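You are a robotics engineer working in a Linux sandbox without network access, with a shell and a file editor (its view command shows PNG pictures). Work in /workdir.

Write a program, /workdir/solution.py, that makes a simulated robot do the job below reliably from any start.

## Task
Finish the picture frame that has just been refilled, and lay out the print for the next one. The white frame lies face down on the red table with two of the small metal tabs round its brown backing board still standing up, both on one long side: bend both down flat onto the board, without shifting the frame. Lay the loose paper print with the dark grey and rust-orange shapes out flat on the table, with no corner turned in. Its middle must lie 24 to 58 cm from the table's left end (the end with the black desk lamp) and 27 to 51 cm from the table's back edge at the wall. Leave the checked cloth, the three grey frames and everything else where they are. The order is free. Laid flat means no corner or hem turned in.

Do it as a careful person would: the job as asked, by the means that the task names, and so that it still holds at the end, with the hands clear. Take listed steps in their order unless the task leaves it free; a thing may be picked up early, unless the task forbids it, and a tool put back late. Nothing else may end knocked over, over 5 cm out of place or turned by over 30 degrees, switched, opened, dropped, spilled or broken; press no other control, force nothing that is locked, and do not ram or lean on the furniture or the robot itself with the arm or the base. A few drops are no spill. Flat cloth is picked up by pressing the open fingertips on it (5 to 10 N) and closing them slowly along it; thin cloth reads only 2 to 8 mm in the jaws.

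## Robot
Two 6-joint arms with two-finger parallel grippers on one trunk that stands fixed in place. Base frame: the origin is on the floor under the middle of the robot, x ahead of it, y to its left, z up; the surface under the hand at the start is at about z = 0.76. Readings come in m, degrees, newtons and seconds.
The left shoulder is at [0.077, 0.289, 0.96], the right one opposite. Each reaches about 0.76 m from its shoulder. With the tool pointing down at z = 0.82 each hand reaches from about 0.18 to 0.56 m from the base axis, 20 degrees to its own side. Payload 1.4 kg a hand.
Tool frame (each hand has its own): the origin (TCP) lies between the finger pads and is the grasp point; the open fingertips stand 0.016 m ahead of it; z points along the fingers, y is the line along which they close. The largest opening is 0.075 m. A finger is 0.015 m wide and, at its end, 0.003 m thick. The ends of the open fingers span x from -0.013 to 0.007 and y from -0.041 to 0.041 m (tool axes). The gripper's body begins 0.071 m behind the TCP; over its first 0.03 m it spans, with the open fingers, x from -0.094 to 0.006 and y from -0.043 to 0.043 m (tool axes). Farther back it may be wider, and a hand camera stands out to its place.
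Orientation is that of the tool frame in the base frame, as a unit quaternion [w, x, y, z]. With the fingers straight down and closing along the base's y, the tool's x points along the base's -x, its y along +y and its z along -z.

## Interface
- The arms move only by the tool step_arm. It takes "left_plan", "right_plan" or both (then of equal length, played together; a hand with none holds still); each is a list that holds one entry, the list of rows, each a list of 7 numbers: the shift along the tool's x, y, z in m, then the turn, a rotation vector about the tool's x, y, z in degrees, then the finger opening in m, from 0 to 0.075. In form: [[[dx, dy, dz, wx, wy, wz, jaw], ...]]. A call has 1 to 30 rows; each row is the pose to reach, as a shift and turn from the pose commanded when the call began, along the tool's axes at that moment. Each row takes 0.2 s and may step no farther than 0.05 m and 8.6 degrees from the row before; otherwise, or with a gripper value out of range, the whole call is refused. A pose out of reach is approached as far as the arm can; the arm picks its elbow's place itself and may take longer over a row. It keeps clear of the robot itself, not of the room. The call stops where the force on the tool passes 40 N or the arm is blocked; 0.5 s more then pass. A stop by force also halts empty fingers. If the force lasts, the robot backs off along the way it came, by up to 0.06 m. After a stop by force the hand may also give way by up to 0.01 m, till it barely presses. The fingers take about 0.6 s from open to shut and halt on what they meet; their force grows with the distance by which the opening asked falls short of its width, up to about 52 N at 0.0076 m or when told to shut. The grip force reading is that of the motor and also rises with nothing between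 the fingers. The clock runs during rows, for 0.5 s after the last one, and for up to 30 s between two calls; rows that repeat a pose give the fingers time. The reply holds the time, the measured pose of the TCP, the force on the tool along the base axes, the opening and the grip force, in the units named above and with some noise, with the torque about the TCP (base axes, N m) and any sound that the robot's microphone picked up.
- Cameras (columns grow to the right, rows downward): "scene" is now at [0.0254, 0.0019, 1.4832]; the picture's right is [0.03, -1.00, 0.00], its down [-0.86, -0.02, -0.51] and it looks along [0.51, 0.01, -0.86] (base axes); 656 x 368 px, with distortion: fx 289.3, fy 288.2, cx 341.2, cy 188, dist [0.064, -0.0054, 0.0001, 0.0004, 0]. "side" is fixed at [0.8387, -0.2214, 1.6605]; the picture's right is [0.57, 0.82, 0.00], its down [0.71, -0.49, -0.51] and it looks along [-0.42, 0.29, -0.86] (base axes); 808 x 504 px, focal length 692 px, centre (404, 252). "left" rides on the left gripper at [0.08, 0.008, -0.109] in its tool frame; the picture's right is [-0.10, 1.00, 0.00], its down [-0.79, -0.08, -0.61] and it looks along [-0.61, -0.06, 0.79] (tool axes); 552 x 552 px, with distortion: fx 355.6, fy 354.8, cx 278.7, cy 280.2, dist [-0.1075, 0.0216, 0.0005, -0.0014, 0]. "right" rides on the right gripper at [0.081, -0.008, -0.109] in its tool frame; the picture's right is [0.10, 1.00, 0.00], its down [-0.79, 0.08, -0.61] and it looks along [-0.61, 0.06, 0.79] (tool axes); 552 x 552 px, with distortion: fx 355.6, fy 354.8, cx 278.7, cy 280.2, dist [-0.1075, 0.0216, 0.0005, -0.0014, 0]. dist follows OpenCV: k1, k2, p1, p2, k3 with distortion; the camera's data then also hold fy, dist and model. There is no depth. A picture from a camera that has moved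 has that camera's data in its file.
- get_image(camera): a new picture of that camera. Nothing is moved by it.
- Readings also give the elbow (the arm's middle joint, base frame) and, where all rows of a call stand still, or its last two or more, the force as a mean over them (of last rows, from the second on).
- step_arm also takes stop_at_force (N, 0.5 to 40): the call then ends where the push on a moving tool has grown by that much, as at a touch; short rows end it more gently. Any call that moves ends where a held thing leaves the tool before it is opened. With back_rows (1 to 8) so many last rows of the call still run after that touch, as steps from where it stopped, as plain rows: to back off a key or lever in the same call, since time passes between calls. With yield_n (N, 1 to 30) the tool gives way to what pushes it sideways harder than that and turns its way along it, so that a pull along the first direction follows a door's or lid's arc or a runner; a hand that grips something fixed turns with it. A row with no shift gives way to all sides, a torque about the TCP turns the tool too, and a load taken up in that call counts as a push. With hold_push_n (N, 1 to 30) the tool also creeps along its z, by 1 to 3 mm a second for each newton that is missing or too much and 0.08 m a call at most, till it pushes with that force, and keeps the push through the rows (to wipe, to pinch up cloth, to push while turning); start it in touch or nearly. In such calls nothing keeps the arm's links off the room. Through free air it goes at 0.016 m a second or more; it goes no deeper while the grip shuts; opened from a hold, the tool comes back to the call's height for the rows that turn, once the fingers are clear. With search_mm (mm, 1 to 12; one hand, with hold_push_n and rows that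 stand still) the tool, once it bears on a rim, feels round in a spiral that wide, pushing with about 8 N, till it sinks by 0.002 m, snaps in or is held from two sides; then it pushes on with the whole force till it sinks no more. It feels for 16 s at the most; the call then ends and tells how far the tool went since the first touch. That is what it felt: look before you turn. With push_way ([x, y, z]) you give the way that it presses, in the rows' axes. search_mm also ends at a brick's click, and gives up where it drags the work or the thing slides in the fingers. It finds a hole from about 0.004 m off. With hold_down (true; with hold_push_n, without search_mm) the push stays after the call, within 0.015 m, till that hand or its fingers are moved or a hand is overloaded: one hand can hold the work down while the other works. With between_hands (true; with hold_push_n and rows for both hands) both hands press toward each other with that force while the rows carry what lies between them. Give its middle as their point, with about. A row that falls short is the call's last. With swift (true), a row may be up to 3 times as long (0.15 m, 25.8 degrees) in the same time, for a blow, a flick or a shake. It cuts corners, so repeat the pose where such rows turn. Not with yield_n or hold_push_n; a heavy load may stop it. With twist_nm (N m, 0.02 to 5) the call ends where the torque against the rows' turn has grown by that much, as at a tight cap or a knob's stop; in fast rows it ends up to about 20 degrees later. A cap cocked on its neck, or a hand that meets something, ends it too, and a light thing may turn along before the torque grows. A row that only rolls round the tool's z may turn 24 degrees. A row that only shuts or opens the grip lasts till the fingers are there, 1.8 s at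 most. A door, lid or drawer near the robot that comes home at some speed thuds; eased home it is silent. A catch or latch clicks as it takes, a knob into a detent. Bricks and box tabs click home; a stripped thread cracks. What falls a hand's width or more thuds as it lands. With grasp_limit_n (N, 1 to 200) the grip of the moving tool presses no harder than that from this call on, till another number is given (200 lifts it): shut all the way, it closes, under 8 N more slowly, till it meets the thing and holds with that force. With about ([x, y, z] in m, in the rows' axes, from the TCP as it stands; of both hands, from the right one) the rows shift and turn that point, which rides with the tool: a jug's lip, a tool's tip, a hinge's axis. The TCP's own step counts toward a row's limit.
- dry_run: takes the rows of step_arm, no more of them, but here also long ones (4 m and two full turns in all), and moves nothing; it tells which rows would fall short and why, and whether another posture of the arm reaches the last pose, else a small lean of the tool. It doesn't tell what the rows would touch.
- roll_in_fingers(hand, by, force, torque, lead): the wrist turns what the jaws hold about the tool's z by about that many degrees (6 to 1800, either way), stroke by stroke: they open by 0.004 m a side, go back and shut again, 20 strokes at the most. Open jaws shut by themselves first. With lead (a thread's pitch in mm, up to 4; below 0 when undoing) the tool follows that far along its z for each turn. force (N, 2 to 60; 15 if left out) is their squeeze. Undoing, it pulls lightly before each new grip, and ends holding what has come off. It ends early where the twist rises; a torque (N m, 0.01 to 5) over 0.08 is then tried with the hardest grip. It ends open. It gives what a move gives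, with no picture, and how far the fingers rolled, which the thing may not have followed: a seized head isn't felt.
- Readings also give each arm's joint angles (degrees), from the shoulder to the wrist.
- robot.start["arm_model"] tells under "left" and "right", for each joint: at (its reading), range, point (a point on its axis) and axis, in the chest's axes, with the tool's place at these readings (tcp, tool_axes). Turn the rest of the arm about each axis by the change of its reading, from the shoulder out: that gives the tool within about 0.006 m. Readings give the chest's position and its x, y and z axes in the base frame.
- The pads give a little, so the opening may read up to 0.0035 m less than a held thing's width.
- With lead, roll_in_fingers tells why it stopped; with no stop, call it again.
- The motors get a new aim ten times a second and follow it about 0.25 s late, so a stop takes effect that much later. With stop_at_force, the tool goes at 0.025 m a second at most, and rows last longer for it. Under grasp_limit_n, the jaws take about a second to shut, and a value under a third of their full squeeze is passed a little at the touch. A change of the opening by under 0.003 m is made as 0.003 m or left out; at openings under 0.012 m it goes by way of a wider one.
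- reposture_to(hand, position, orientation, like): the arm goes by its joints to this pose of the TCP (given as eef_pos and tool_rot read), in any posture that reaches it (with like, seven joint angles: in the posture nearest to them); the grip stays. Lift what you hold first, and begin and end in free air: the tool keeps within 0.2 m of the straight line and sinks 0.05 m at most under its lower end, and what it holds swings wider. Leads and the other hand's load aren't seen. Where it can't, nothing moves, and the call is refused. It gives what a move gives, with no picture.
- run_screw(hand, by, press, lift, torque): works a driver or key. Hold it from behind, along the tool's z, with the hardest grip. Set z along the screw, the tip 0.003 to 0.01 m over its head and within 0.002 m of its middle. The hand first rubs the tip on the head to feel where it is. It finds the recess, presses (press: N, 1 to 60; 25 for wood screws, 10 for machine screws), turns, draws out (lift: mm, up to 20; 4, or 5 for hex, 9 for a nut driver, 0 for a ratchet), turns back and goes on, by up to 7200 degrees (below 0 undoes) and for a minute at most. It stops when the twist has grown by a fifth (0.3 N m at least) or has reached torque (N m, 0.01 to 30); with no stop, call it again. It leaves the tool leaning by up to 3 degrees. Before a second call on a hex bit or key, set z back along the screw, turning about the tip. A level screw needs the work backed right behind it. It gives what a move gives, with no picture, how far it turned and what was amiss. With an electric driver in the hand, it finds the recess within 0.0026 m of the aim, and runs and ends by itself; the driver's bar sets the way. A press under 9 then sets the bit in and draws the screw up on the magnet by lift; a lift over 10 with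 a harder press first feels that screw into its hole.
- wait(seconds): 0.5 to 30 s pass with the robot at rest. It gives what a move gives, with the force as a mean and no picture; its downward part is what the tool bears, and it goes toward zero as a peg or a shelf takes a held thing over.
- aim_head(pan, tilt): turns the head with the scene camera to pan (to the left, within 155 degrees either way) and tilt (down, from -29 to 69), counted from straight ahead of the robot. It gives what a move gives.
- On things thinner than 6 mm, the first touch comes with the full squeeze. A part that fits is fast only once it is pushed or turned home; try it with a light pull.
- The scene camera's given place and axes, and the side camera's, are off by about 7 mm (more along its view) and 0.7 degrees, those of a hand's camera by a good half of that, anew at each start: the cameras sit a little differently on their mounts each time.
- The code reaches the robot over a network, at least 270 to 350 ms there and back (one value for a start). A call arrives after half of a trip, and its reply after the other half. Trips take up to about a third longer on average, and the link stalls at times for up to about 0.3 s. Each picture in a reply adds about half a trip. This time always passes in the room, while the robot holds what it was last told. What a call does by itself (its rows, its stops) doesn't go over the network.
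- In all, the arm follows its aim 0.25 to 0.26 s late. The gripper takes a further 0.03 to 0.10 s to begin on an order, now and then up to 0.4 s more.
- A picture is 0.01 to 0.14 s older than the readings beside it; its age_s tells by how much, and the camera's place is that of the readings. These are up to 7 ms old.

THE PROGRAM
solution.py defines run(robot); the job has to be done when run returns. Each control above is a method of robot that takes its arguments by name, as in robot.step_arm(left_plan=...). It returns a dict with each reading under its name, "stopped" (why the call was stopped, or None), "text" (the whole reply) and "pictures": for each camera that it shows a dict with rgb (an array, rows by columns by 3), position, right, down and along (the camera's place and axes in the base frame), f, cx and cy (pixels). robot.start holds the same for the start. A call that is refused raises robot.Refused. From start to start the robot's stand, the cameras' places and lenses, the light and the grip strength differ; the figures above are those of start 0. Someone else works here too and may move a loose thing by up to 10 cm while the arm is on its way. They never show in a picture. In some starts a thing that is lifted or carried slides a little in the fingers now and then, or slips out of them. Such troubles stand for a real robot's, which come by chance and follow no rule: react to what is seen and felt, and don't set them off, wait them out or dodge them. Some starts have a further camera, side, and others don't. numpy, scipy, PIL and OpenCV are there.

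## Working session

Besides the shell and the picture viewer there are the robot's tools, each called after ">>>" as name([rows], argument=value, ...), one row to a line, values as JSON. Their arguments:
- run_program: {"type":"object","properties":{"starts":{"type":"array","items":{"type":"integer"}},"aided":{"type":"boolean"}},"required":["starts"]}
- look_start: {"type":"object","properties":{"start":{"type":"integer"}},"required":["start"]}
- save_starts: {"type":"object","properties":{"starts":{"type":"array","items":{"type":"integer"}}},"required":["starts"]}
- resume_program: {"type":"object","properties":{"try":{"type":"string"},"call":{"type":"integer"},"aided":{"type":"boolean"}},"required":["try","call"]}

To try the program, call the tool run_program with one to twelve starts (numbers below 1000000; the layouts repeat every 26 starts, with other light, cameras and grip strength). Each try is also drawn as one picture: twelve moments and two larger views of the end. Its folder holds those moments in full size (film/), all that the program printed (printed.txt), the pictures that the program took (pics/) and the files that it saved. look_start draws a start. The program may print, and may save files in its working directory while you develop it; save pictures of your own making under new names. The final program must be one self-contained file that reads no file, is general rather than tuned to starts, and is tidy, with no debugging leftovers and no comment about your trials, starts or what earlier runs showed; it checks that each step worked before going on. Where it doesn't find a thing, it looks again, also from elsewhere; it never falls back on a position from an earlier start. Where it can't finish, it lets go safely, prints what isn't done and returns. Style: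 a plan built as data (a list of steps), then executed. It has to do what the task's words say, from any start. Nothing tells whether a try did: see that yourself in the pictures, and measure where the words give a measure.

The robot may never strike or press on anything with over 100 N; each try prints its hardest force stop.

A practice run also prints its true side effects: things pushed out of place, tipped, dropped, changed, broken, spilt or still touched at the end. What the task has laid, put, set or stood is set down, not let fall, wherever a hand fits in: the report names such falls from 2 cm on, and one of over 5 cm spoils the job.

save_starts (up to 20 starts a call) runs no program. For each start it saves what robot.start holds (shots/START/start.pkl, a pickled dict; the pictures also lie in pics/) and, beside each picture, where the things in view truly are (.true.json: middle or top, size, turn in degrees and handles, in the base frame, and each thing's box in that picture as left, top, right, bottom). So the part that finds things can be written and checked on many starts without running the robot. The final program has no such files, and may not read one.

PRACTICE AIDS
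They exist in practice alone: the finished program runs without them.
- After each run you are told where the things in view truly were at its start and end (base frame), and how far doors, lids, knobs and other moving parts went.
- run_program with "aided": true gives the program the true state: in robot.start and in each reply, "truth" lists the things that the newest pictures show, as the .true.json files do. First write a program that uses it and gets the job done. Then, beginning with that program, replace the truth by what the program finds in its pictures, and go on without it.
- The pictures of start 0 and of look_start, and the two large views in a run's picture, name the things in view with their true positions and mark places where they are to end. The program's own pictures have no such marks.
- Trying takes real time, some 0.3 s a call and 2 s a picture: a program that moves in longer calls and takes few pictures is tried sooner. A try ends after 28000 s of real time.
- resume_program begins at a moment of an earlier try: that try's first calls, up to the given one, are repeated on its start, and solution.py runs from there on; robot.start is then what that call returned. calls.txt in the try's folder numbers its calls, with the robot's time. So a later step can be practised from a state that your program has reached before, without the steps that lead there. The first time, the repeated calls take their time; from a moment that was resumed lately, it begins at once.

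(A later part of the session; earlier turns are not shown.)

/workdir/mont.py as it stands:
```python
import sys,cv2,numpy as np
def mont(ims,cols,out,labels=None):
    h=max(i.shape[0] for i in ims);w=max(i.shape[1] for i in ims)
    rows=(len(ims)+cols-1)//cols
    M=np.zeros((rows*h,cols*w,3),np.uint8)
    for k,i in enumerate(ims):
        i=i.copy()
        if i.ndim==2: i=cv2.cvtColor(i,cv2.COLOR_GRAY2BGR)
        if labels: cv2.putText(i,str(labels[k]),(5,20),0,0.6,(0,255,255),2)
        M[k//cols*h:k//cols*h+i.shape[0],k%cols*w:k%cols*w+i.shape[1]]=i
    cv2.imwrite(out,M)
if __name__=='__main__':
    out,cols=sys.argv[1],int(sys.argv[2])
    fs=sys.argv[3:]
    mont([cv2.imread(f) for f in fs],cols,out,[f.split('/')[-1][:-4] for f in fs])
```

View /workdir/v/r.png

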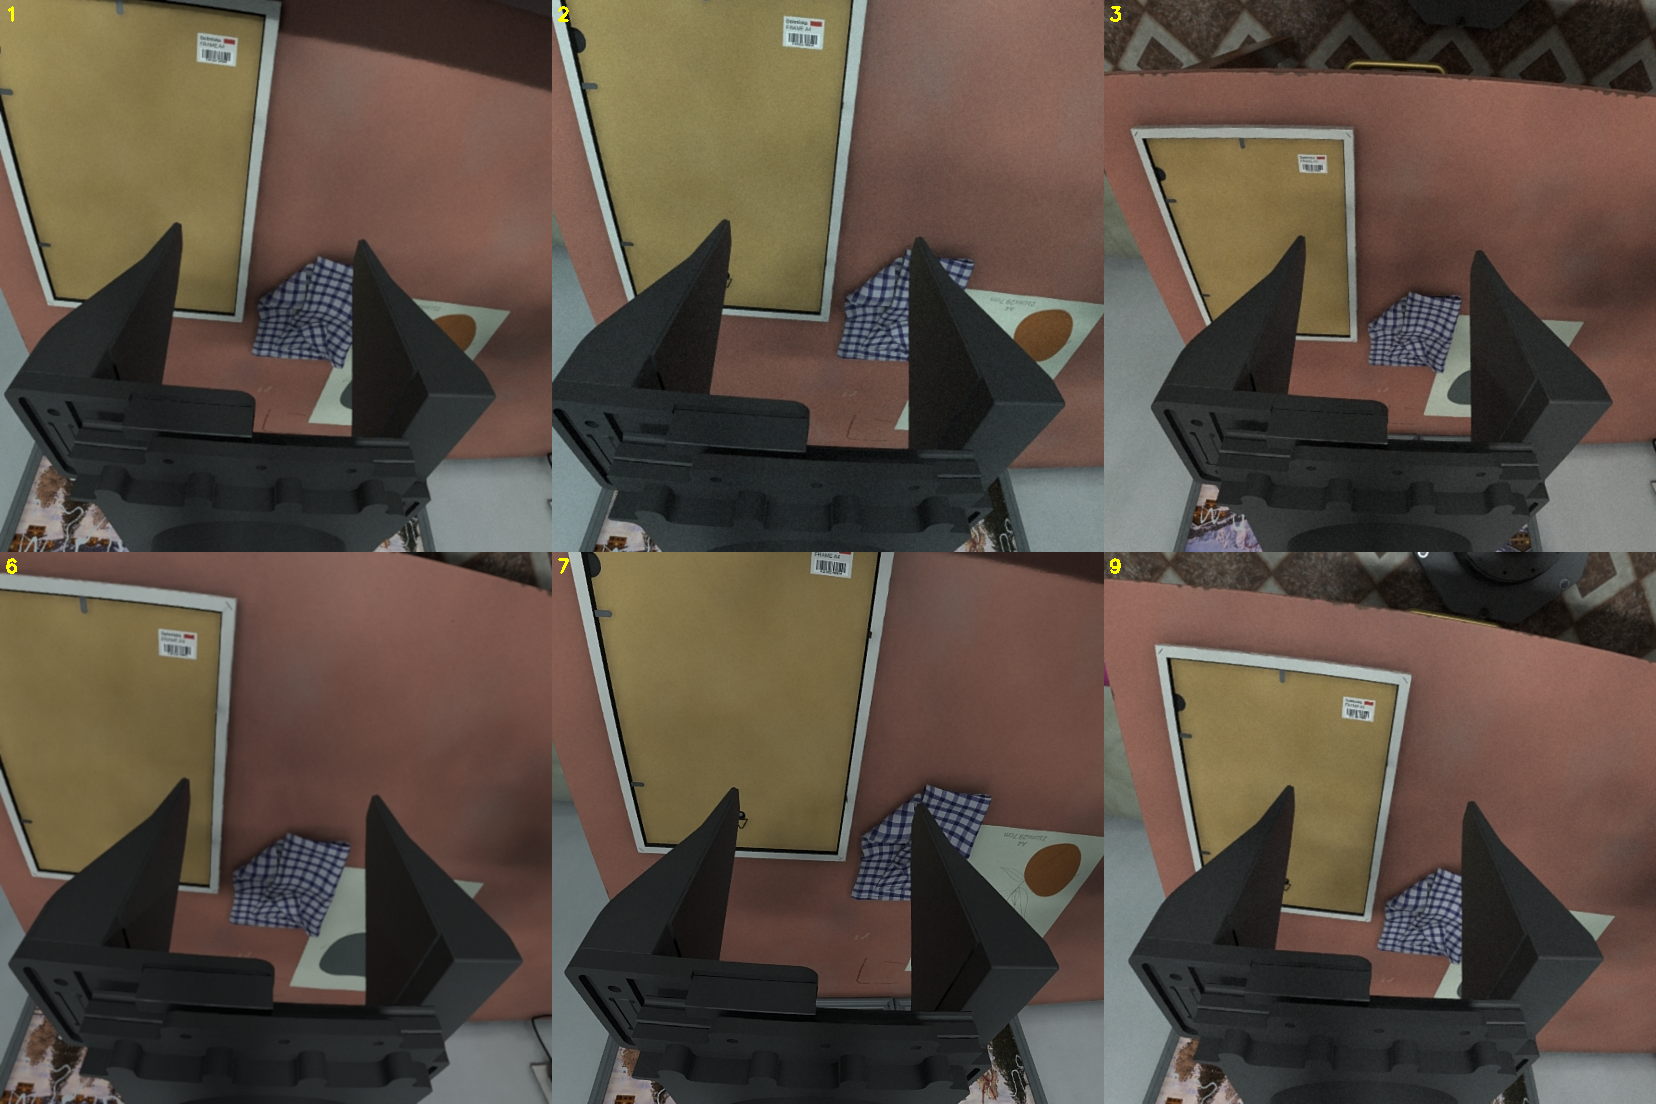

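View /workdir/v/s.png

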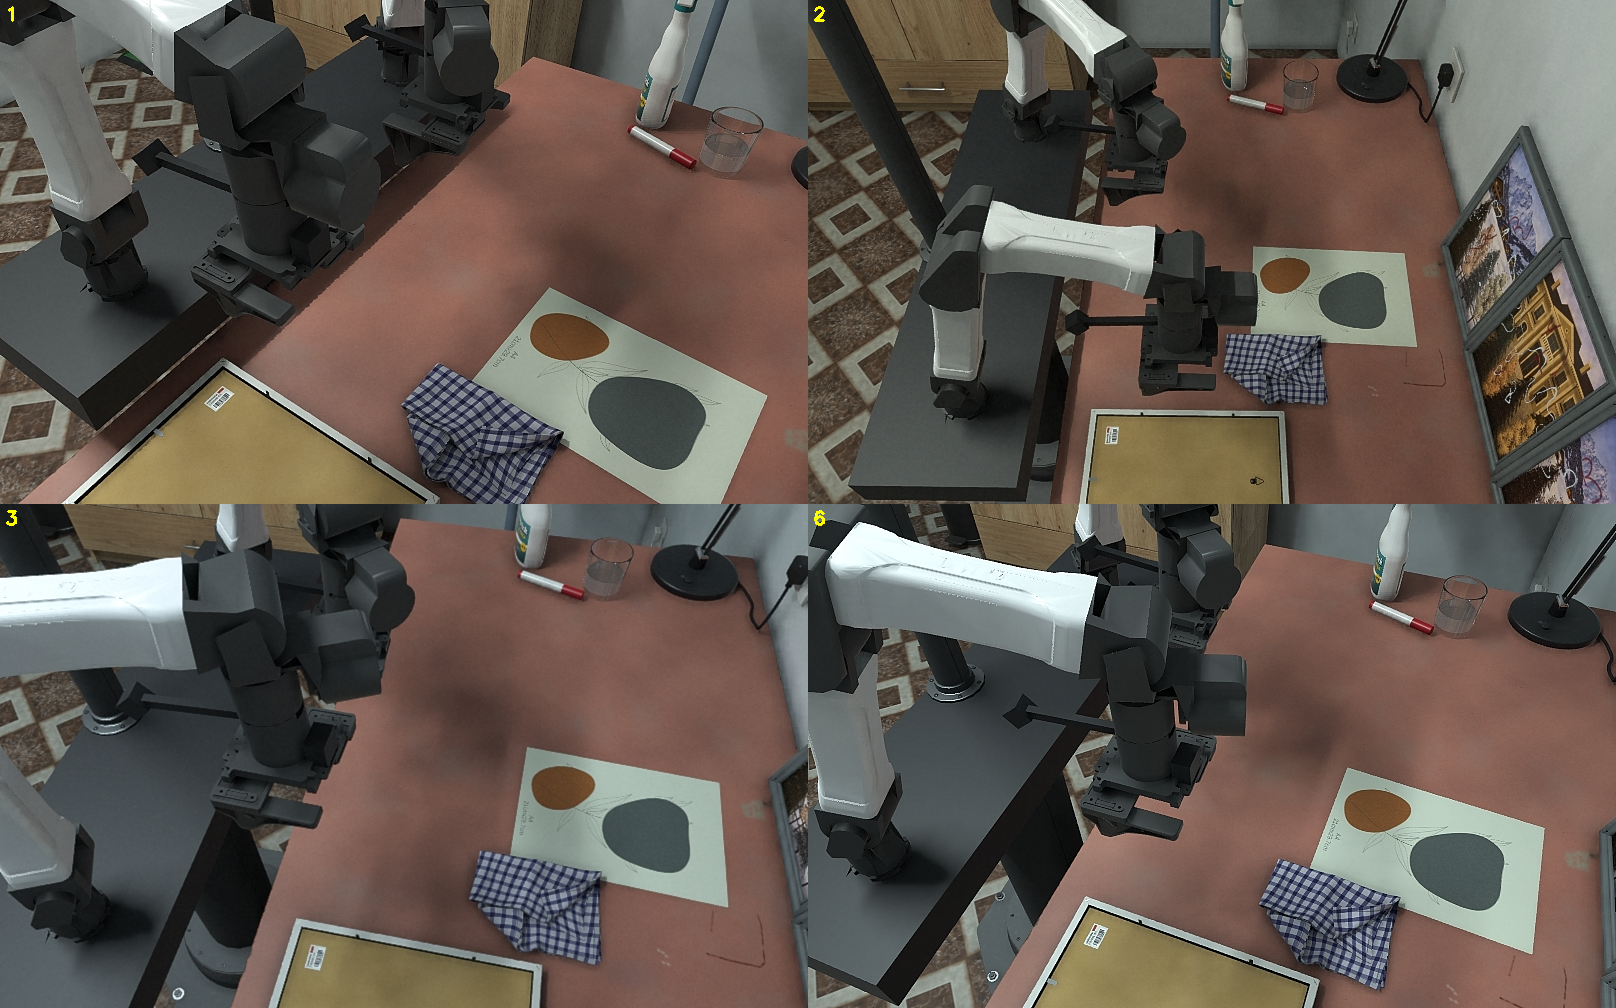

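```bash
cd /workdir; cat > kin.py <<'E'
import numpy as np,pickle
from scipy.spatial.transform import Rotation as Rot
from scipy.optimize import least_squares
AM=pickle.load(open('/workdir/shots/0/start.pkl','rb'))['arm_model']
CH=np.array([0,0,0.96])
def fk(h,q,pts=False):
    m=AM[h];R=np.eye(3);t=np.zeros(3);P=[]
    for i in range(7):
        a=np.array(m['axis'][i]);p=np.array(m['point'][i])
        P.append(R@p+t+CH)
        if not a.any(): continue
        r=Rot.from_rotvec(a/np.linalg.norm(a)*np.radians(q[i]-m['at'][i])).as_matrix()
        t=R@(p-r@p)+t;R=R@r
    T=R@np.array(m['tool_axes']).T
    if pts: return P
    return R@np.array(m['tcp'])+t+CH,T
def ik(h,p,R,q0=None):
    m=AM[h];idx=[0,1,3,4,5,6];rg=np.array(m['range'])[idx]
    def full(x):
        q=np.zeros(7);q[idx]=x;return q
    def f(x):
        a,T=fk(h,full(x));return np.r_[(a-p)*1000,np.degrees(Rot.from_matrix(T@R.T).as_rotvec())*3]
    r=least_squares(f,np.array(q0 if q0 is not None else m['at'])[idx],bounds=(rg[:,0],rg[:,1]))
    return full(r.x).round(1),round(np.linalg.norm(r.fun),1)
DOWN=np.diag([-1.,1,-1])
def ori(yaw=0,pitch=0,roll=0):
    # pitch>0: fingers point forward; roll>0 fingers point to +y
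    return (Rot.from_euler('z',yaw,degrees=True)*Rot.from_euler('y',-pitch,degrees=True)*Rot.from_euler('x',roll,degrees=True)).as_matrix()@DOWN
if __name__=='__main__':
    for p in [(0.275,-0.284,0.79),(0.425,-0.284,0.79),(0.525,-0.234,0.79),(0.6,-0.234,0.79),(0.2,-0.284,0.79)]:
        for o in [(0,0,0),(0,20,0),(0,0,-20),(-90,0,0),(-90,20,0),(90,0,0)]:
            print('R',p,o,*ik('right',np.array(p),ori(*o)))
    for p in [(0.60,0.08,0.78),(0.66,0.06,0.78),(0.5,0.38,0.78),(0.35,-0.28,0.79),(0.22,-0.3,0.79),(0.55,-0.1,0.78)]:
        for o in [(0,0,0),(0,20,0),(0,35,0),(-20,35,0),(-60,35,0),(-70,50,0)]:
            print('L',p,o,*ik('left',np.array(p),ori(*o)))
E
python3 kin.py
```

```text
R (0.275, -0.284, 0.79) (0, 0, 0) [  3.5  14.9   0.  136.   29.1  90.    3.5] 0.0
R (0.275, -0.284, 0.79) (0, 20, 0) [  4.6  -1.7   0.  155.3   6.4  91.6   4.3] 0.0
R (0.275, -0.284, 0.79) (0, 0, -20) [ 15.7  19.7   0.  132.5  33.5 109.2  16.7] 0.0
R (0.275, -0.284, 0.79) (-90, 0, 0) [ -7.4   7.1   0.  146.1  26.8  90.   82.6] 0.0
R (0.275, -0.284, 0.79) (-90, 20, 0) [  8.4   6.9   0.  144.7  31.5 109.8  98.9] 0.0
R (0.275, -0.284, 0.79) (90, 0, 0) [ 15.6   8.3   0.  144.6  27.1  90.  -74.4] 0.0
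R (0.425, -0.284, 0.79) (0, 0, 0) [ 2.2 40.9  0.  93.8 45.4 90.   2.2] 0.0
R (0.425, -0.284, 0.79) (0, 20, 0) [  2.6  25.9   0.  119.3  14.9  90.9   2.5] 0.0
R (0.425, -0.284, 0.79) (0, 0, -20) [ 10.1  44.1   0.   90.6  49.  109.7  10.7] 0.0
R (0.425, -0.284, 0.79) (-90, 0, 0) [ -4.4  33.    0.  107.5  39.5  90.   85.6] 0.0
R (0.425, -0.284, 0.79) (-90, 20, 0) [  4.9  32.9   0.  106.4  42.5 109.9  95.3] 0.0
R (0.425, -0.284, 0.79) (90, 0, 0) [  9.3  33.7   0.  106.3  40.   90.  -80.7] 0.0
R (0.525, -0.234, 0.79) (0, 0, 0) [ 7.4 67.1  0.  44.2 68.8 90.   7.4] 0.0
R (0.525, -0.234, 0.79) (0, 20, 0) [ 8.4 44.7  0.  86.7 28.8 92.9  7.9] 0.0
R (0.525, -0.234, 0.79) (0, 0, -20) [ 13.6  77.4   0.   25.8  81.7 109.4  14.4] 0.0
R (0.525, -0.234, 0.79) (-90, 0, 0) [ 2.7 52.6  0.  72.  55.3 90.  92.7] 0.0
R (0.525, -0.234, 0.79) (-90, 20, 0) [ 10.   55.    0.   66.4  62.2 109.7 100.6] 0.0
R (0.525, -0.234, 0.79) (90, 0, 0) [ 13.3  55.7   0.   66.2  58.1  90.  -76.7] 0.0
R (0.6, -0.234, 0.79) (0, 0, 0) [ 6.4 82.   0.  13.8 75.3 90.   6.6] 32.7
R (0.6, -0.234, 0.79) (0, 20, 0) [ 7.2 63.3  0.  51.5 45.4 92.5  6.7] 0.0
R (0.6, -0.234, 0.79) (0, 0, -20) [ 12.   82.9   0.   13.8  76.  109.5   9.3] 40.3
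R (0.6, -0.234, 0.79) (-90, 0, 0) [ 2.3 82.2  0.  13.8 82.6 90.  92.6] 5.1
R (0.6, -0.234, 0.79) (-90, 20, 0) [  8.5  81.7   0.   13.8  84.5 109.7  98.5] 10.9
R (0.6, -0.234, 0.79) (90, 0, 0) [ 11.5  82.3   0.   13.8  81.   90.1 -79. ] 11.3
R (0.2, -0.284, 0.79) (0, 0, 0) [  5.    0.6   0.  153.3  26.1  90.    5. ] 0.0
R (0.2, -0.284, 0.79) (0, 20, 0) [  7.3 -23.4   0.  169.9  13.6  92.5   6.9] 0.0
R (0.2, -0.284, 0.79) (0, 0, -20) [ 21.6   7.9   0.  149.   30.7 108.5  22.9] 0.0
R (0.2, -0.284, 0.79) (-90, 0, 0) [-11.3  -9.4   0.  162.1  27.4  90.   78.7] 0.0
R (0.2, -0.284, 0.79) (-90, 20, 0) [ 12.7  -9.    0.  160.2  33.5 109.5 103.5] 0.0
R (0.2, -0.284, 0.79) (90, 0, 0) [ 23.2  -6.9   0.  160.1  26.8  90.  -66.8] 0.0
L (0.6, 0.08, 0.78) (0, 0, 0) [20.6 83.4  0.  13.7 68.5 90.  21.5] 52.7
L (0.6, 0.08, 0.78) (0, 20, 0) [22.7 83.4  0.  13.7 62.4 97.6 21.4] 7.1
L (0.6, 0.08, 0.78) (0, 35, 0) [ 24.6  61.    0.   62.2  24.3 103.8  20.5] 0.0
L (0.6, 0.08, 0.78) (-20, 35, 0) [22.4 59.2  0.  66.2 19.6 91.4  2. ] 0.0
L (0.6, 0.08, 0.78) (-60, 35, 0) [ 18.3  65.    0.   53.6  33.8  67.6 -36.1] 0.0
L (0.6, 0.08, 0.78) (-70, 50, 0) [ 14.1  61.2   0.   67.2  17.9  50.6 -43.5] 0.0
L (0.66, 0.06, 0.78) (0, 0, 0) [20.4 84.3  0.  13.7 57.8 90.2 21.9] 88.9
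L (0.66, 0.06, 0.78) (0, 20, 0) [22.3 84.9  0.  13.7 51.  97.3 20.4] 43.6
L (0.66, 0.06, 0.78) (0, 35, 0) [ 23.9  85.7   0.   13.7  45.1 103.3  19.5] 10.2
L (0.66, 0.06, 0.78) (-20, 35, 0) [22.  85.7  0.  13.7 44.  91.1  1.6] 5.9
L (0.66, 0.06, 0.78) (-60, 35, 0) [ 18.4  85.8   0.   13.7  47.5  68.1 -34.6] 18.8
L (0.66, 0.06, 0.78) (-70, 50, 0) [ 14.6  87.8   0.   13.7  42.9  51.2 -42.2] 4.4
L (0.5, 0.38, 0.78) (0, 0, 0) [-9.4 60.   0.  60.3 59.7 90.  -9.4] 0.0
L (0.5, 0.38, 0.78) (0, 20, 0) [-10.7  41.5   0.   95.1  23.7  86.4 -10.1] 0.0
L (0.5, 0.38, 0.78) (0, 35, 0) [-11.9  33.9   0.  114.4  -2.7  83.2  -9.8] 0.0
L (0.5, 0.38, 0.78) (-20, 35, 0) [-14.6  35.5   0.  110.5   4.1  71.  -29.5] 0.0
L (0.5, 0.38, 0.78) (-60, 35, 0) [-17.8  44.7   0.   90.9  36.   55.9 -75.2] 0.0
L (0.5, 0.38, 0.78) (-70, 50, 0) [-23.1  52.2   0.   81.9  49.6  40.1 -94.8] 0.0
L (0.35, -0.28, 0.79) (0, 0, 0) [60.  83.7  0.  13.7 61.4 90.3 63.4] 79.0
L (0.35, -0.28, 0.79) (0, 20, 0) [ 64.5  83.7   0.   13.7  57.9 107.6  60.8] 56.4
L (0.35, -0.28, 0.79) (0, 35, 0) [ 68.1  84.7   0.   13.7  54.  121.2  58.9] 40.9
L (0.35, -0.28, 0.79) (-20, 35, 0) [ 67.2  84.8   0.   13.7  48.9 114.3  39.4] 24.1
L (0.35, -0.28, 0.79) (-60, 35, 0) [63.8 84.7  0.  13.7 44.5 92.1  3. ] 7.8
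L (0.35, -0.28, 0.79) (-70, 50, 0) [62.3 65.   0.  60.5  4.8 84.1 -5. ] 0.0
L (0.22, -0.3, 0.79) (0, 0, 0) [71.2 83.3  0.  13.7 67.3 90.1 73.9] 58.5
L (0.22, -0.3, 0.79) (0, 20, 0) [ 76.3  82.9   0.   13.7  65.6 109.1  73.4] 45.1
L (0.22, -0.3, 0.79) (0, 35, 0) [ 80.2  83.9   0.   13.7  63.4 123.8  73. ] 37.1
L (0.22, -0.3, 0.79) (-20, 35, 0) [ 79.7  84.    0.   13.7  57.3 119.2  52.5] 17.8
L (0.22, -0.3, 0.79) (-60, 35, 0) [76.6 72.5  0.  37.4 36.3 99.5 13.7] 0.0
L (0.22, -0.3, 0.79) (-70, 50, 0) [76.  58.2  0.  74.2 -2.3 94.6  3.9] 0.0
L (0.55, -0.1, 0.78) (0, 0, 0) [36.8 84.2  0.  13.7 61.2 90.2 39.1] 77.3
L (0.55, -0.1, 0.78) (0, 20, 0) [ 40.1  84.4   0.   13.7  55.5 102.5  37.2] 39.0
L (0.55, -0.1, 0.78) (0, 35, 0) [ 42.8  85.3   0.   13.7  50.4 112.7  36.3] 11.4
L (0.55, -0.1, 0.78) (-20, 35, 0) [ 41.2  85.2   0.   13.7  47.6 101.9  17.5] 1.1
L (0.55, -0.1, 0.78) (-60, 35, 0) [ 37.1  85.3   0.   13.7  47.7  77.2 -19. ] 1.7
L (0.55, -0.1, 0.78) (-70, 50, 0) [ 33.9  66.8   0.   57.8  11.4  63.2 -25.1] 0.0
```

```bash
cd /workdir; cat > dev.py <<'E'
import numpy as np, pickle, cv2
from scipy.spatial.transform import Rotation as Rot
DOWN=np.diag([-1.,1,-1])
np.set_printoptions(precision=4,suppress=True,linewidth=200)
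def ori(yaw=0,pitch=0,roll=0):
    return (Rot.from_euler('z',yaw,degrees=True)*Rot.from_euler('y',-pitch,degrees=True)*Rot.from_euler('x',roll,degrees=True)).as_matrix()@DOWN
def q2R(q): return Rot.from_quat([q[1],q[2],q[3],q[0]]).as_matrix()
class Bot:
    def __init__(s,robot):
        s.r=robot;s.last=robot.start;s.n=0;s.log=[]
        s.cmd={h:s.pose(h) for h in('left','right')}
        s.jaw={h:min(0.075,s.last[h+'_finger_gap']) for h in('left','right')}
    def pose(s,h): return np.array(s.last[h+'_eef_pos']),q2R(s.last[h+'_tool_rot'])
    def rows(s,h,way,jaw=None,v=0.04,w=7,hold=0):
        p0,R0=s.cmd[h];p,R=p0,R0;rows=[]
        jaw=s.jaw[h] if jaw is None else jaw
        for (p1,R1) in way:
            p1=np.array(p1,float);R1=R if R1 is None else R1
            rv=Rot.from_matrix(R.T@R1).as_rotvec()
            n=int(max(1,np.ceil(np.linalg.norm(p1-p)/v),np.ceil(np.degrees(np.linalg.norm(rv))/w)))
            for k in range(1,n+1):
                pk=p+(p1-p)*k/n;Rk=R@Rot.from_rotvec(rv*k/n).as_matrix()
                rows.append([*(R0.T@(pk-p0)),*np.degrees(Rot.from_matrix(R0.T@Rk).as_rotvec()),jaw])
            p,R=p1,R1
        rows+= [rows[-1]]*hold
        return [[float(x) for x in r] for r in rows],(p,R),jaw
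    def go(s,h,way,jaw=None,v=0.04,w=7,hold=0,show=True,**kw):
        rows,end,jaw=s.rows(h,way,jaw,v,w,hold)
        s.last=s.r.step_arm(**{h+'_plan':[rows]},**kw)
        s.cmd[h]=end;s.jaw[h]=jaw
        if show: s.show(h)
        if s.last['stopped']: 
            print('   STOPPED',s.last['stopped']); s.cmd[h]=s.pose(h)
        return s.last
    def show(s,h):
        p,R=s.pose(h);c,Rc=s.cmd[h]
        print(f"t={s.last['time_s']:.1f} {h} p={p} p-c={(1000*(p-c)).round(1)} rot={np.degrees(Rot.from_matrix(R@Rc.T).as_rotvec()).round(1)} F={s.last[h+'_contact_force']} gap={s.last[h+'_finger_gap']} pics={list(s.last.get('pictures',{}))}")
    def pic(s,cam,tag=''):
        r=s.r.get_image(camera=cam)
        d={k:v for k,v in r.items()}
        pickle.dump(d,open(f'p{s.n:02d}_{cam}{tag}.pkl','wb'));s.n+=1
        if 'truth' in r: s.truth=r['truth']
        return r
    def tr(s,*names):
        for t in s.truth:
            if any(n in t['name'] for n in names): print('     ',t['name'],t.get('centre'),t.get('now',''),t.get('yaw',''),t.get('lies_open',''),t.get('corners',''))
E
cat > solution.py <<'E'
import sys,os
sys.path.insert(0,'/workdir')
def run(robot):
    print(os.getcwd(), os.listdir('.'))
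    from dev import Bot,ori,np
    b=Bot(robot)
    print(type(robot.start['truth']))
    r=b.go('left',[((0.25,0.42,1.0),ori(0,0,0))],hold=1)
    print(r['text'])
    r=b.go('right',[((0.22,-0.5,1.05),ori(0,0,0))],hold=1)
    r=robot.aim_head(pan=5,tilt=52); print(r['text'], list(r))
    r=b.pic('scene'); print(r['text'],list(r))
    b.go('right',[((0.42,-0.34,1.05),ori(0,0,0))],hold=1);b.pic('right')
    b.go('right',[((0.42,-0.34,0.95),ori(0,-20,0))],hold=1);b.pic('right')
    b.go('right',[((0.375,-0.25,0.86),ori(0,0,0))],hold=1);b.pic('right')
    b.go('right',[((0.375,-0.25,0.86),ori(0,0,0))],jaw=0,hold=4);b.pic('right')
    b.go('right',[((0.375,-0.225,0.82),ori(0,0,0))],hold=1);b.pic('right')
    b.go('right',[((0.375,-0.225,0.84),ori(-90,0,0))],hold=1);b.pic('right')
    b.go('right',[((0.45,-0.28,0.9),ori(-90,0,0))],jaw=0.075,hold=1);b.pic('right')
    b.tr('tab','picture')
E
```

```text
(no output)
```

>>> run_program(starts=[0], aided=true)

```text
start 0: the program ran to its end; ended at 25 s after 18 calls; force stops 0; side effects: none; picture: runs/004_start0/film.png
truly, at the start (base frame, m): rust abstract print middle [0.711, 0.019, 0.761], its own corners [[0.567, 0.131, 0.761], [0.557, -0.079, 0.761], [0.854, -0.092, 0.761], [0.864, 0.118, 0.761]], 100% lying open; near left table part top [0.615, 0.32, 0.76], turned -90.0 degrees; white frame bottom tab middle [0.306, -0.34, 0.772], turned to -0.0 degrees (shut 0.0, open 92.0); white frame backing board middle [0.45, -0.34, 0.77], turned -90.0 degrees; white frame pane middle [0.45, -0.34, 0.768], turned -90.0 degrees; white picture frame middle [0.45, -0.34, 0.768], turned -90.0 degrees; white frame lower right tab middle [0.375, -0.44, 0.772], turned to -0.0 degrees (shut 0.0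, open 92.0); white frame hanger ring middle [0.567, -0.34, 0.773], turned to -0.0 degrees (shut 0.0, open 165.0); right table drawer middle [0.447, -0.183, 0.671], slid to 0.0 (shut 0.0, open 0.34); white frame upper right tab middle [0.525, -0.44, 0.772], turned to -0.0 degrees (shut 0.0, open 92.0); checked cloth middle [0.599, -0.132, 0.766], its own corners [[0.664, -0.178, 0.765], [0.681, -0.206, 0.763], [0.686, -0.2, 0.761], [0.602, -0.121, 0.77]], 26% lying open; left table drawer middle [0.447, 0.39, 0.671], slid to 0.0 (shut 0.0, open 0.34)
truly, at the end (base frame, m): rust abstract print middle [0.711, 0.019, 0.761], its own corners [[0.567, 0.131, 0.761], [0.557, -0.079, 0.761], [0.854, -0.092, 0.761], [0.864, 0.118, 0.761]], 100% lying open; near left table part top [0.615, 0.32, 0.76], turned -90.0 degrees; white frame bottom tab middle [0.306, -0.34, 0.772], turned to -0.0 degrees (shut 0.0, open 92.0); white frame backing board middle [0.45, -0.34, 0.77], turned -90.0 degrees; white frame pane middle [0.45, -0.34, 0.768], turned -90.0 degrees; white picture frame middle [0.45, -0.34, 0.768], turned -90.0 degrees; white frame lower right tab middle [0.375, -0.44, 0.772], turned to -0.0 degrees (shut 0.0, open 92.0); white frame upper right tab middle [0.525, -0.44, 0.772], turned to -0.0 degrees (shut 0.0, open 92.0); white frame hanger ring middle [0.567, -0.34, 0.773], turned to -0.0 degrees (shut 0.0, open 165.0); white frame top tab middle [0.594, -0.385, 0.772], turned to -0.0 degrees (shut 0.0, open 92.0); right table drawer middle [0.447, -0.183, 0.671], slid to 0.0 (shut 0.0, open 0.34); checked cloth middle [0.599, -0.132, 0.766], its own corners [[0.664, -0.178, 0.765], [0.681, -0.206, 0.763], [0.686, -0.2, 0.761], [0.602, -0.121, 0.77]], 26%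 lying open; left table drawer middle [0.447, 0.39, 0.671], slid to 0.0 (shut 0.0, open 0.34); spray bottle middle [0.53, 0.65, 0.895], turned -80.0 degrees; dry-wipe marker middle [0.576, 0.546, 0.769], turned -108.0 degrees
truly, parts that move: white frame bottom tab turns from 0 (shut) to 92 (open) degrees: -0 at the start, -0 to -0 on the way, -0 at the end; white frame lower right tab turns from 0 (shut) to 92 (open) degrees: -0 at the start, -0 to -0 on the way, -0 at the end; white frame hanger ring turns from 0 (shut) to 165 (open) degrees: -0 at the start, -0 to -0 on the way, -0 at the end; right table drawer slides from 0 (shut) to 340 (open) mm: 0 at the start, 0 to 0 on the way, 0 at the end; white frame upper right tab turns from 0 (shut) to 92 (open) degrees: -0 at the start, -0 to -0 on the way, -0 at the end; left table drawer slides from 0 (shut) to 340 (open) mm: 0 at the start, 0 to 0 on the way, 0 at the end; spray bottle trigger turns from 0 (shut) to 20 (open) degrees: -0 at the start, -0 to -0 on the way, -0 at the end; white frame lower left tab turns from 0 (shut) to 92 (open) degrees: 90 at the start, 90 to 90 on the way, 90 at the end
.4197, 1.0004]
left_tool_rot: [0.002, -0.002, 1.0, 0.007]
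left_contact_force: [-2.4, -2.3, -0.8]
left_wrist_torque: [0.06, -0.01, 0.02]
left_finger_gap: 0.0752
left_grasp_force: 0.1
left_joint angles: [-26.8, -2.4, 0.0, 102.3, 79.6, 90.6, -26.6]
left_elbow: [0.0678, 0.3041, 1.2239]
right_eef_pos: [0.2466, -0.4543, 1.0323]
right_tool_rot: [-0.003, 0.003, 1.0, -0.001]
right_contact_force: [-0.1, 0.2, -1.5]
right_wrist_torque: [-0.04, 0.0, -0.03]
right_finger_gap: 0.0752
right_grasp_force: 0.1
right_joint angles: [-33.7, 2.3, 0.0, 90.4, 87.5, 90.3, -33.4]
right_elbow: [0.086, -0.3171, 1.2241]
chest position: [0.0, 0.0, 0.9599]
chest axes: [[1.0, 0.0, 0.0], [0.0, 1.0, 0.0], [0.0, 0.0, 1.0]]
head pan, tilt: [5.0, 52.0] ['stopped', 'text', 'time_s', 'left_eef_pos', 'left_tool_rot', 'left_contact_force', 'left_wrist_torque', 'left_finger_gap', 'left_grasp_force', 'left_joint angles', 'left_elbow', 'right_eef_pos', 'right_tool_rot', 'right_contact_force', 'right_wrist_torque', 'right_finger_gap', 'right_grasp_force', 'right_joint angles', 'right_elbow', 'chest position', 'chest axes', 'head pan, tilt', 'truth', 'pictures']
taken ['stopped', 'text', 'taken', 'truth', 'pictures']
t=8.7 right p=[ 0.3215 -0.3917  1.0306] p-c=[-98.5 -51.7 -19.4] rot=[-0.2 -0.6  0.3] F=[-3.6, 0.4, -2.5] gap=0.0752 pics=[]
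t=10.8 right p=[ 0.3232 -0.3919  0.9316] p-c=[-96.8 -51.9 -18.4] rot=[ 0.1 -1.   0.1] F=[0.8, -0.1, 0.1] gap=0.0752 pics=[]
t=13.3 right p=[ 0.2787 -0.3024  0.8384] p-c=[-96.3 -52.4 -21.6] rot=[-0.3 -0.1  0. ] F=[3.9, -0.2, -0.5] gap=0.0752 pics=[]
t=16.1 right p=[ 0.2775 -0.3021  0.8389] p-c=[-97.5 -52.1 -21.1] rot=[-0.3 -0.2  0.1] F=[2.5, -0.6, -0.5] gap=0.0 pics=[]
t=18.1 right p=[ 0.2796 -0.2767  0.8033] p-c=[-95.4 -51.7 -16.7] rot=[-0.1 -1.   0.2] F=[-1.4, -1.9, 1.1] gap=0.0 pics=[]
t=22.5 right p=[ 0.2803 -0.276   0.8193] p-c=[-94.7 -51.  -20.7] rot=[-0.2 -0.8  0.3] F=[2.5, 0.7, -0.5] gap=0.0 pics=[]
t=24.7 right p=[ 0.3522 -0.3308  0.8813] p-c=[-97.8 -50.8 -18.7] rot=[-0.6 -0.9 -0.3] F=[-2.5, 1.1, -0.1] gap=0.0752 pics=[]
      near left table part None  -90.0  
      white frame bottom tab [0.306, -0.34, 0.772] -0.0   
      white picture frame [0.45, -0.34, 0.768]  -90.0  
      white frame lower right tab [0.375, -0.44, 0.772] -0.0   
      white frame upper right tab [0.525, -0.44, 0.772] -0.0   
      white frame top tab [0.594, -0.385, 0.772] -0.0   
      right table drawer [0.447, -0.183, 0.671] 0.0   
      left table drawer [0.447, 0.39, 0.671] 0.0
```

```bash
cd /workdir; ls runs/004_start0 runs/004_start0/*/; grep -v -E '^(left_|right_|chest|head)' runs/004_start0/printed.txt | head -30; cat runs/004_start0/calls.txt
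```

```text
runs/004_start0:
calls.txt
film
film.png
p00_scene.pkl
p01_right.pkl
p02_right.pkl
p03_right.pkl
p04_right.pkl
p05_right.pkl
p06_right.pkl
p07_right.pkl
pics
printed.txt
solution.py

runs/004_start0/film/:
00_0s.png
01_5s.png
02_5s.png
03_7s.png
04_7s.png
05_13s.png
06_13s.png
07_19s.png
08_19s.png
09_25s.png
10_25s.png
11_25s.png

runs/004_start0/pics/:
000_left.json
000_left.png
000_right.json
000_right.png
000_scene.json
000_scene.png
000_side.json
000_side.png
005_scene.json
005_scene.png
007_right.json
007_right.png
009_right.json
009_right.png
012_right.json
012_right.png
014_right.json
014_right.png
016_right.json
016_right.png
019_right.json
019_right.png
022_right.json
022_right.png
/workdir/runs/004_start0 ['.link', 'solution.py', 'printed.txt', 'pics']
<class 'list'>
t=2.9 left p=[0.2495 0.4198 1.0003] p-c=[-0.5 -0.2  0.3] rot=[ 0.8 -0.1  0.2] F=[-0.1, -1.7, -0.1] gap=0.0752 pics=[]
time_s: 2.9
left joints allow a turn about the tool's z of: [90.0, -160.0]
t=5.2 right p=[ 0.2466 -0.4544  1.0322] p-c=[ 26.6  45.6 -17.8] rot=[-0.2  0.3 -0.3] F=[-0.6, 1.6, -2.7] gap=0.0752 pics=[]
time_s: 6.7
taken ['stopped', 'text', 'taken', 'truth', 'pictures']
t=8.7 right p=[ 0.3215 -0.3917  1.0306] p-c=[-98.5 -51.7 -19.4] rot=[-0.2 -0.6  0.3] F=[-3.6, 0.4, -2.5] gap=0.0752 pics=[]
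t=10.8 right p=[ 0.3232 -0.3919  0.9316] p-c=[-96.8 -51.9 -18.4] rot=[ 0.1 -1.   0.1] F=[0.8, -0.1, 0.1] gap=0.0752 pics=[]
t=13.3 right p=[ 0.2787 -0.3024  0.8384] p-c=[-96.3 -52.4 -21.6] rot=[-0.3 -0.1  0. ] F=[3.9, -0.2, -0.5] gap=0.0752 pics=[]
t=16.1 right p=[ 0.2775 -0.3021  0.8389] p-c=[-97.5 -52.1 -21.1] rot=[-0.3 -0.2  0.1] F=[2.5, -0.6, -0.5] gap=0.0 pics=[]
t=18.1 right p=[ 0.2796 -0.2767  0.8033] p-c=[-95.4 -51.7 -16.7] rot=[-0.1 -1.   0.2] F=[-1.4, -1.9, 1.1] gap=0.0 pics=[]
t=22.5 right p=[ 0.2803 -0.276   0.8193] p-c=[-94.7 -51.  -20.7] rot=[-0.2 -0.8  0.3] F=[2.5, 0.7, -0.5] gap=0.0 pics=[]
t=24.7 right p=[ 0.3522 -0.3308  0.8813] p-c=[-97.8 -50.8 -18.7] rot=[-0.6 -0.9 -0.3] F=[-2.5, 1.1, -0.1] gap=0.0752 pics=[]
      near left table part None  -90.0  
      white frame bottom tab [0.306, -0.34, 0.772] -0.0   
      white picture frame [0.45, -0.34, 0.768]  -90.0  
      white frame lower right tab [0.375, -0.44, 0.772] -0.0   
      white frame upper right tab [0.525, -0.44, 0.772] -0.0   
      white frame top tab [0.594, -0.385, 0.772] -0.0   
      right table drawer [0.447, -0.183, 0.671] 0.0   
      left table drawer [0.447, 0.39, 0.671] 0.0   
1 2.9 s step_arm
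2 5.2 s step_arm
3 6.7 s aim_head
4 7.0 s get_image
5 8.7 s step_arm
6 9.0 s get_image
7 10.8 s step_arm
8 11.2 s get_image
9 13.3 s step_arm
10 13.7 s get_image
11 16.1 s step_arm
12 16.4 s get_image
13 18.1 s step_arm
14 18.6 s get_image
15 22.5 s step_arm
16 22.8 s get_image
17 24.7 s step_arm
18 25.1 s get_image
```

View /workdir/runs/004_start0/film.png

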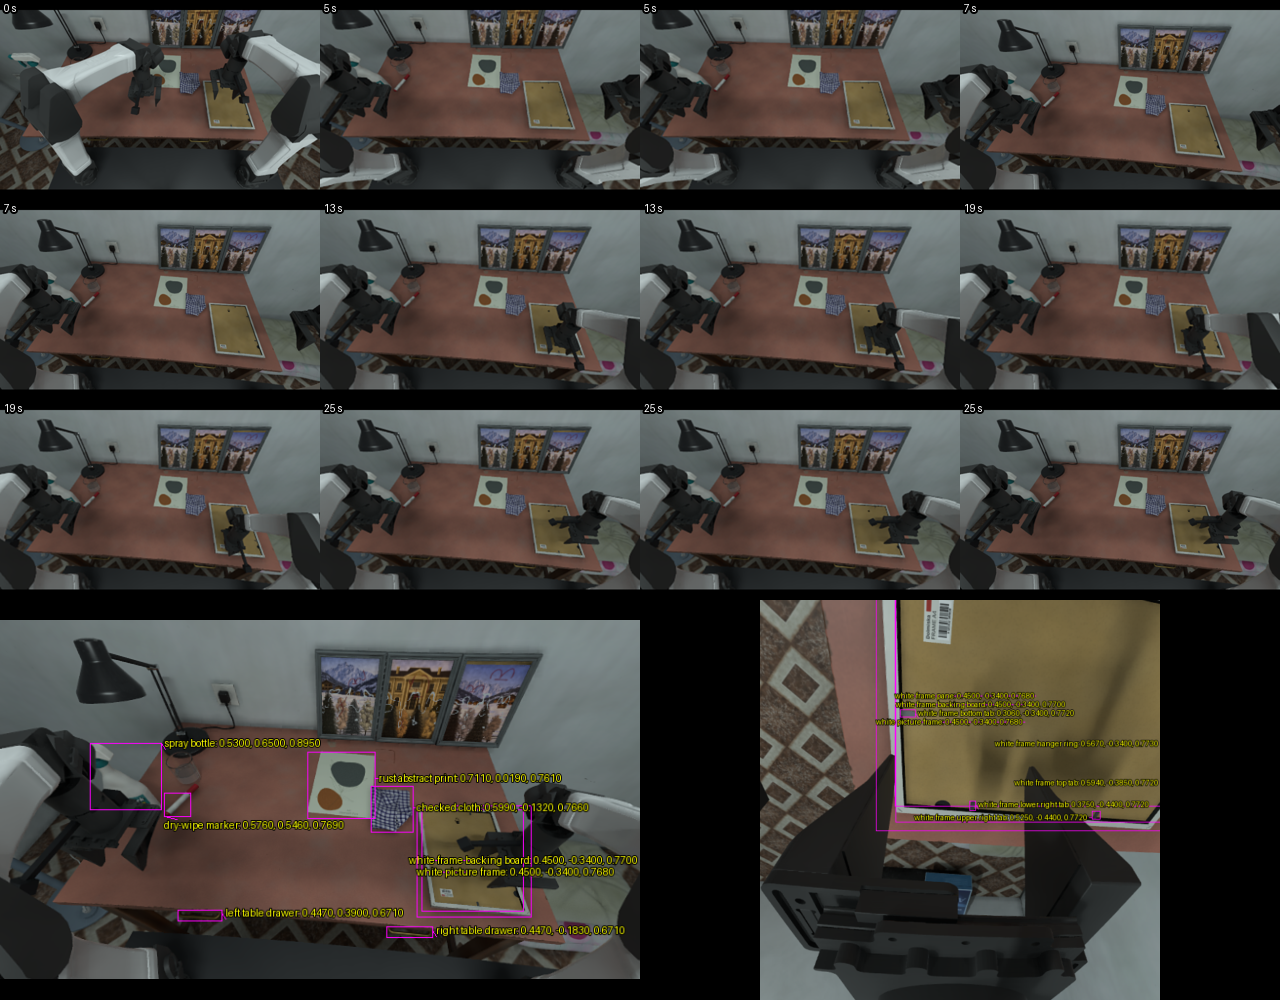

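```bash
cd /workdir; python3 mont.py v/a.png 3 runs/004_start0/pics/0{07,09,12,14,16,19}_right.png
```

```text
(no output)
```

View /workdir/v/a.png

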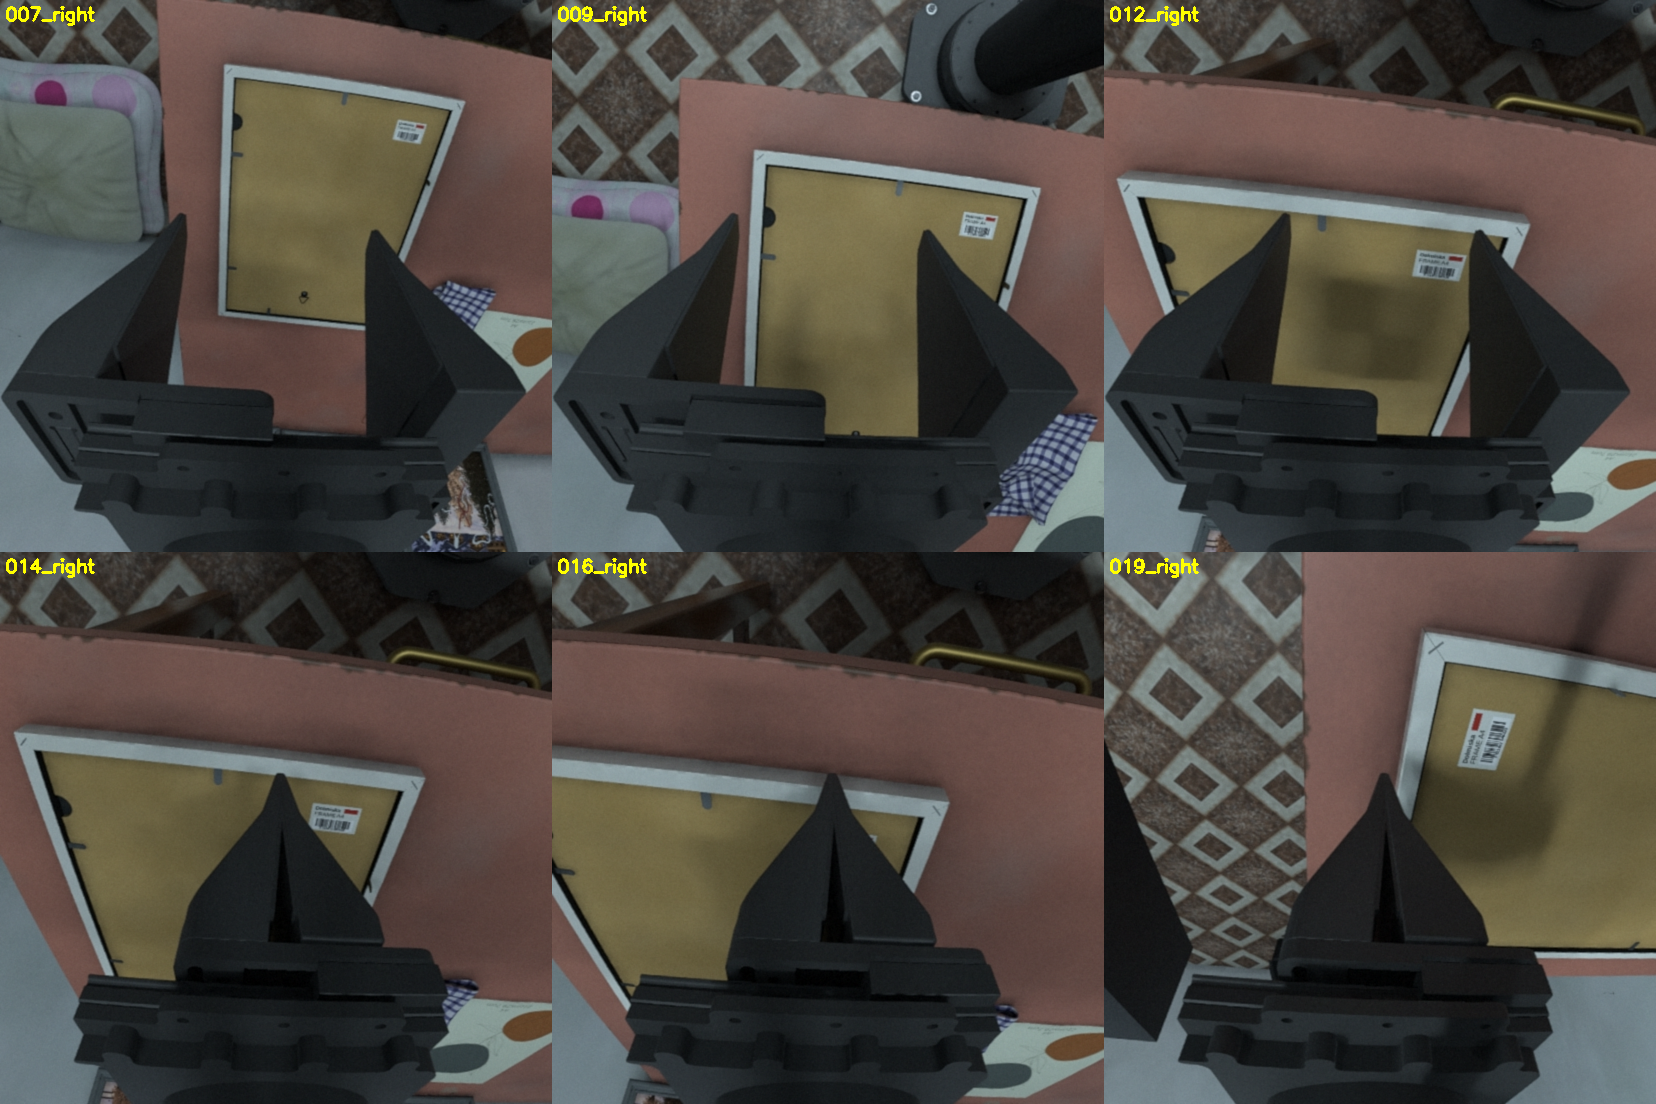

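```bash
cd /workdir; python3 -c "
from mont import *
def z(f,x,y,s=46): 
    i=cv2.imread(f'runs/004_start0/pics/{f}_right.png'); return cv2.resize(i[max(0,y-s):y+s,x-s:x+s],None,fx=4,fy=4,interpolation=cv2.INTER_CUBIC)
mont([z('014',375,330),z('019',510,140),z('016',370,250),z('016',280,250),z('012',183,240),z('012',373,255),z('019',340,110),z('014',80,290)],4,'v/a.png')
"
```

```text
(no output)
```

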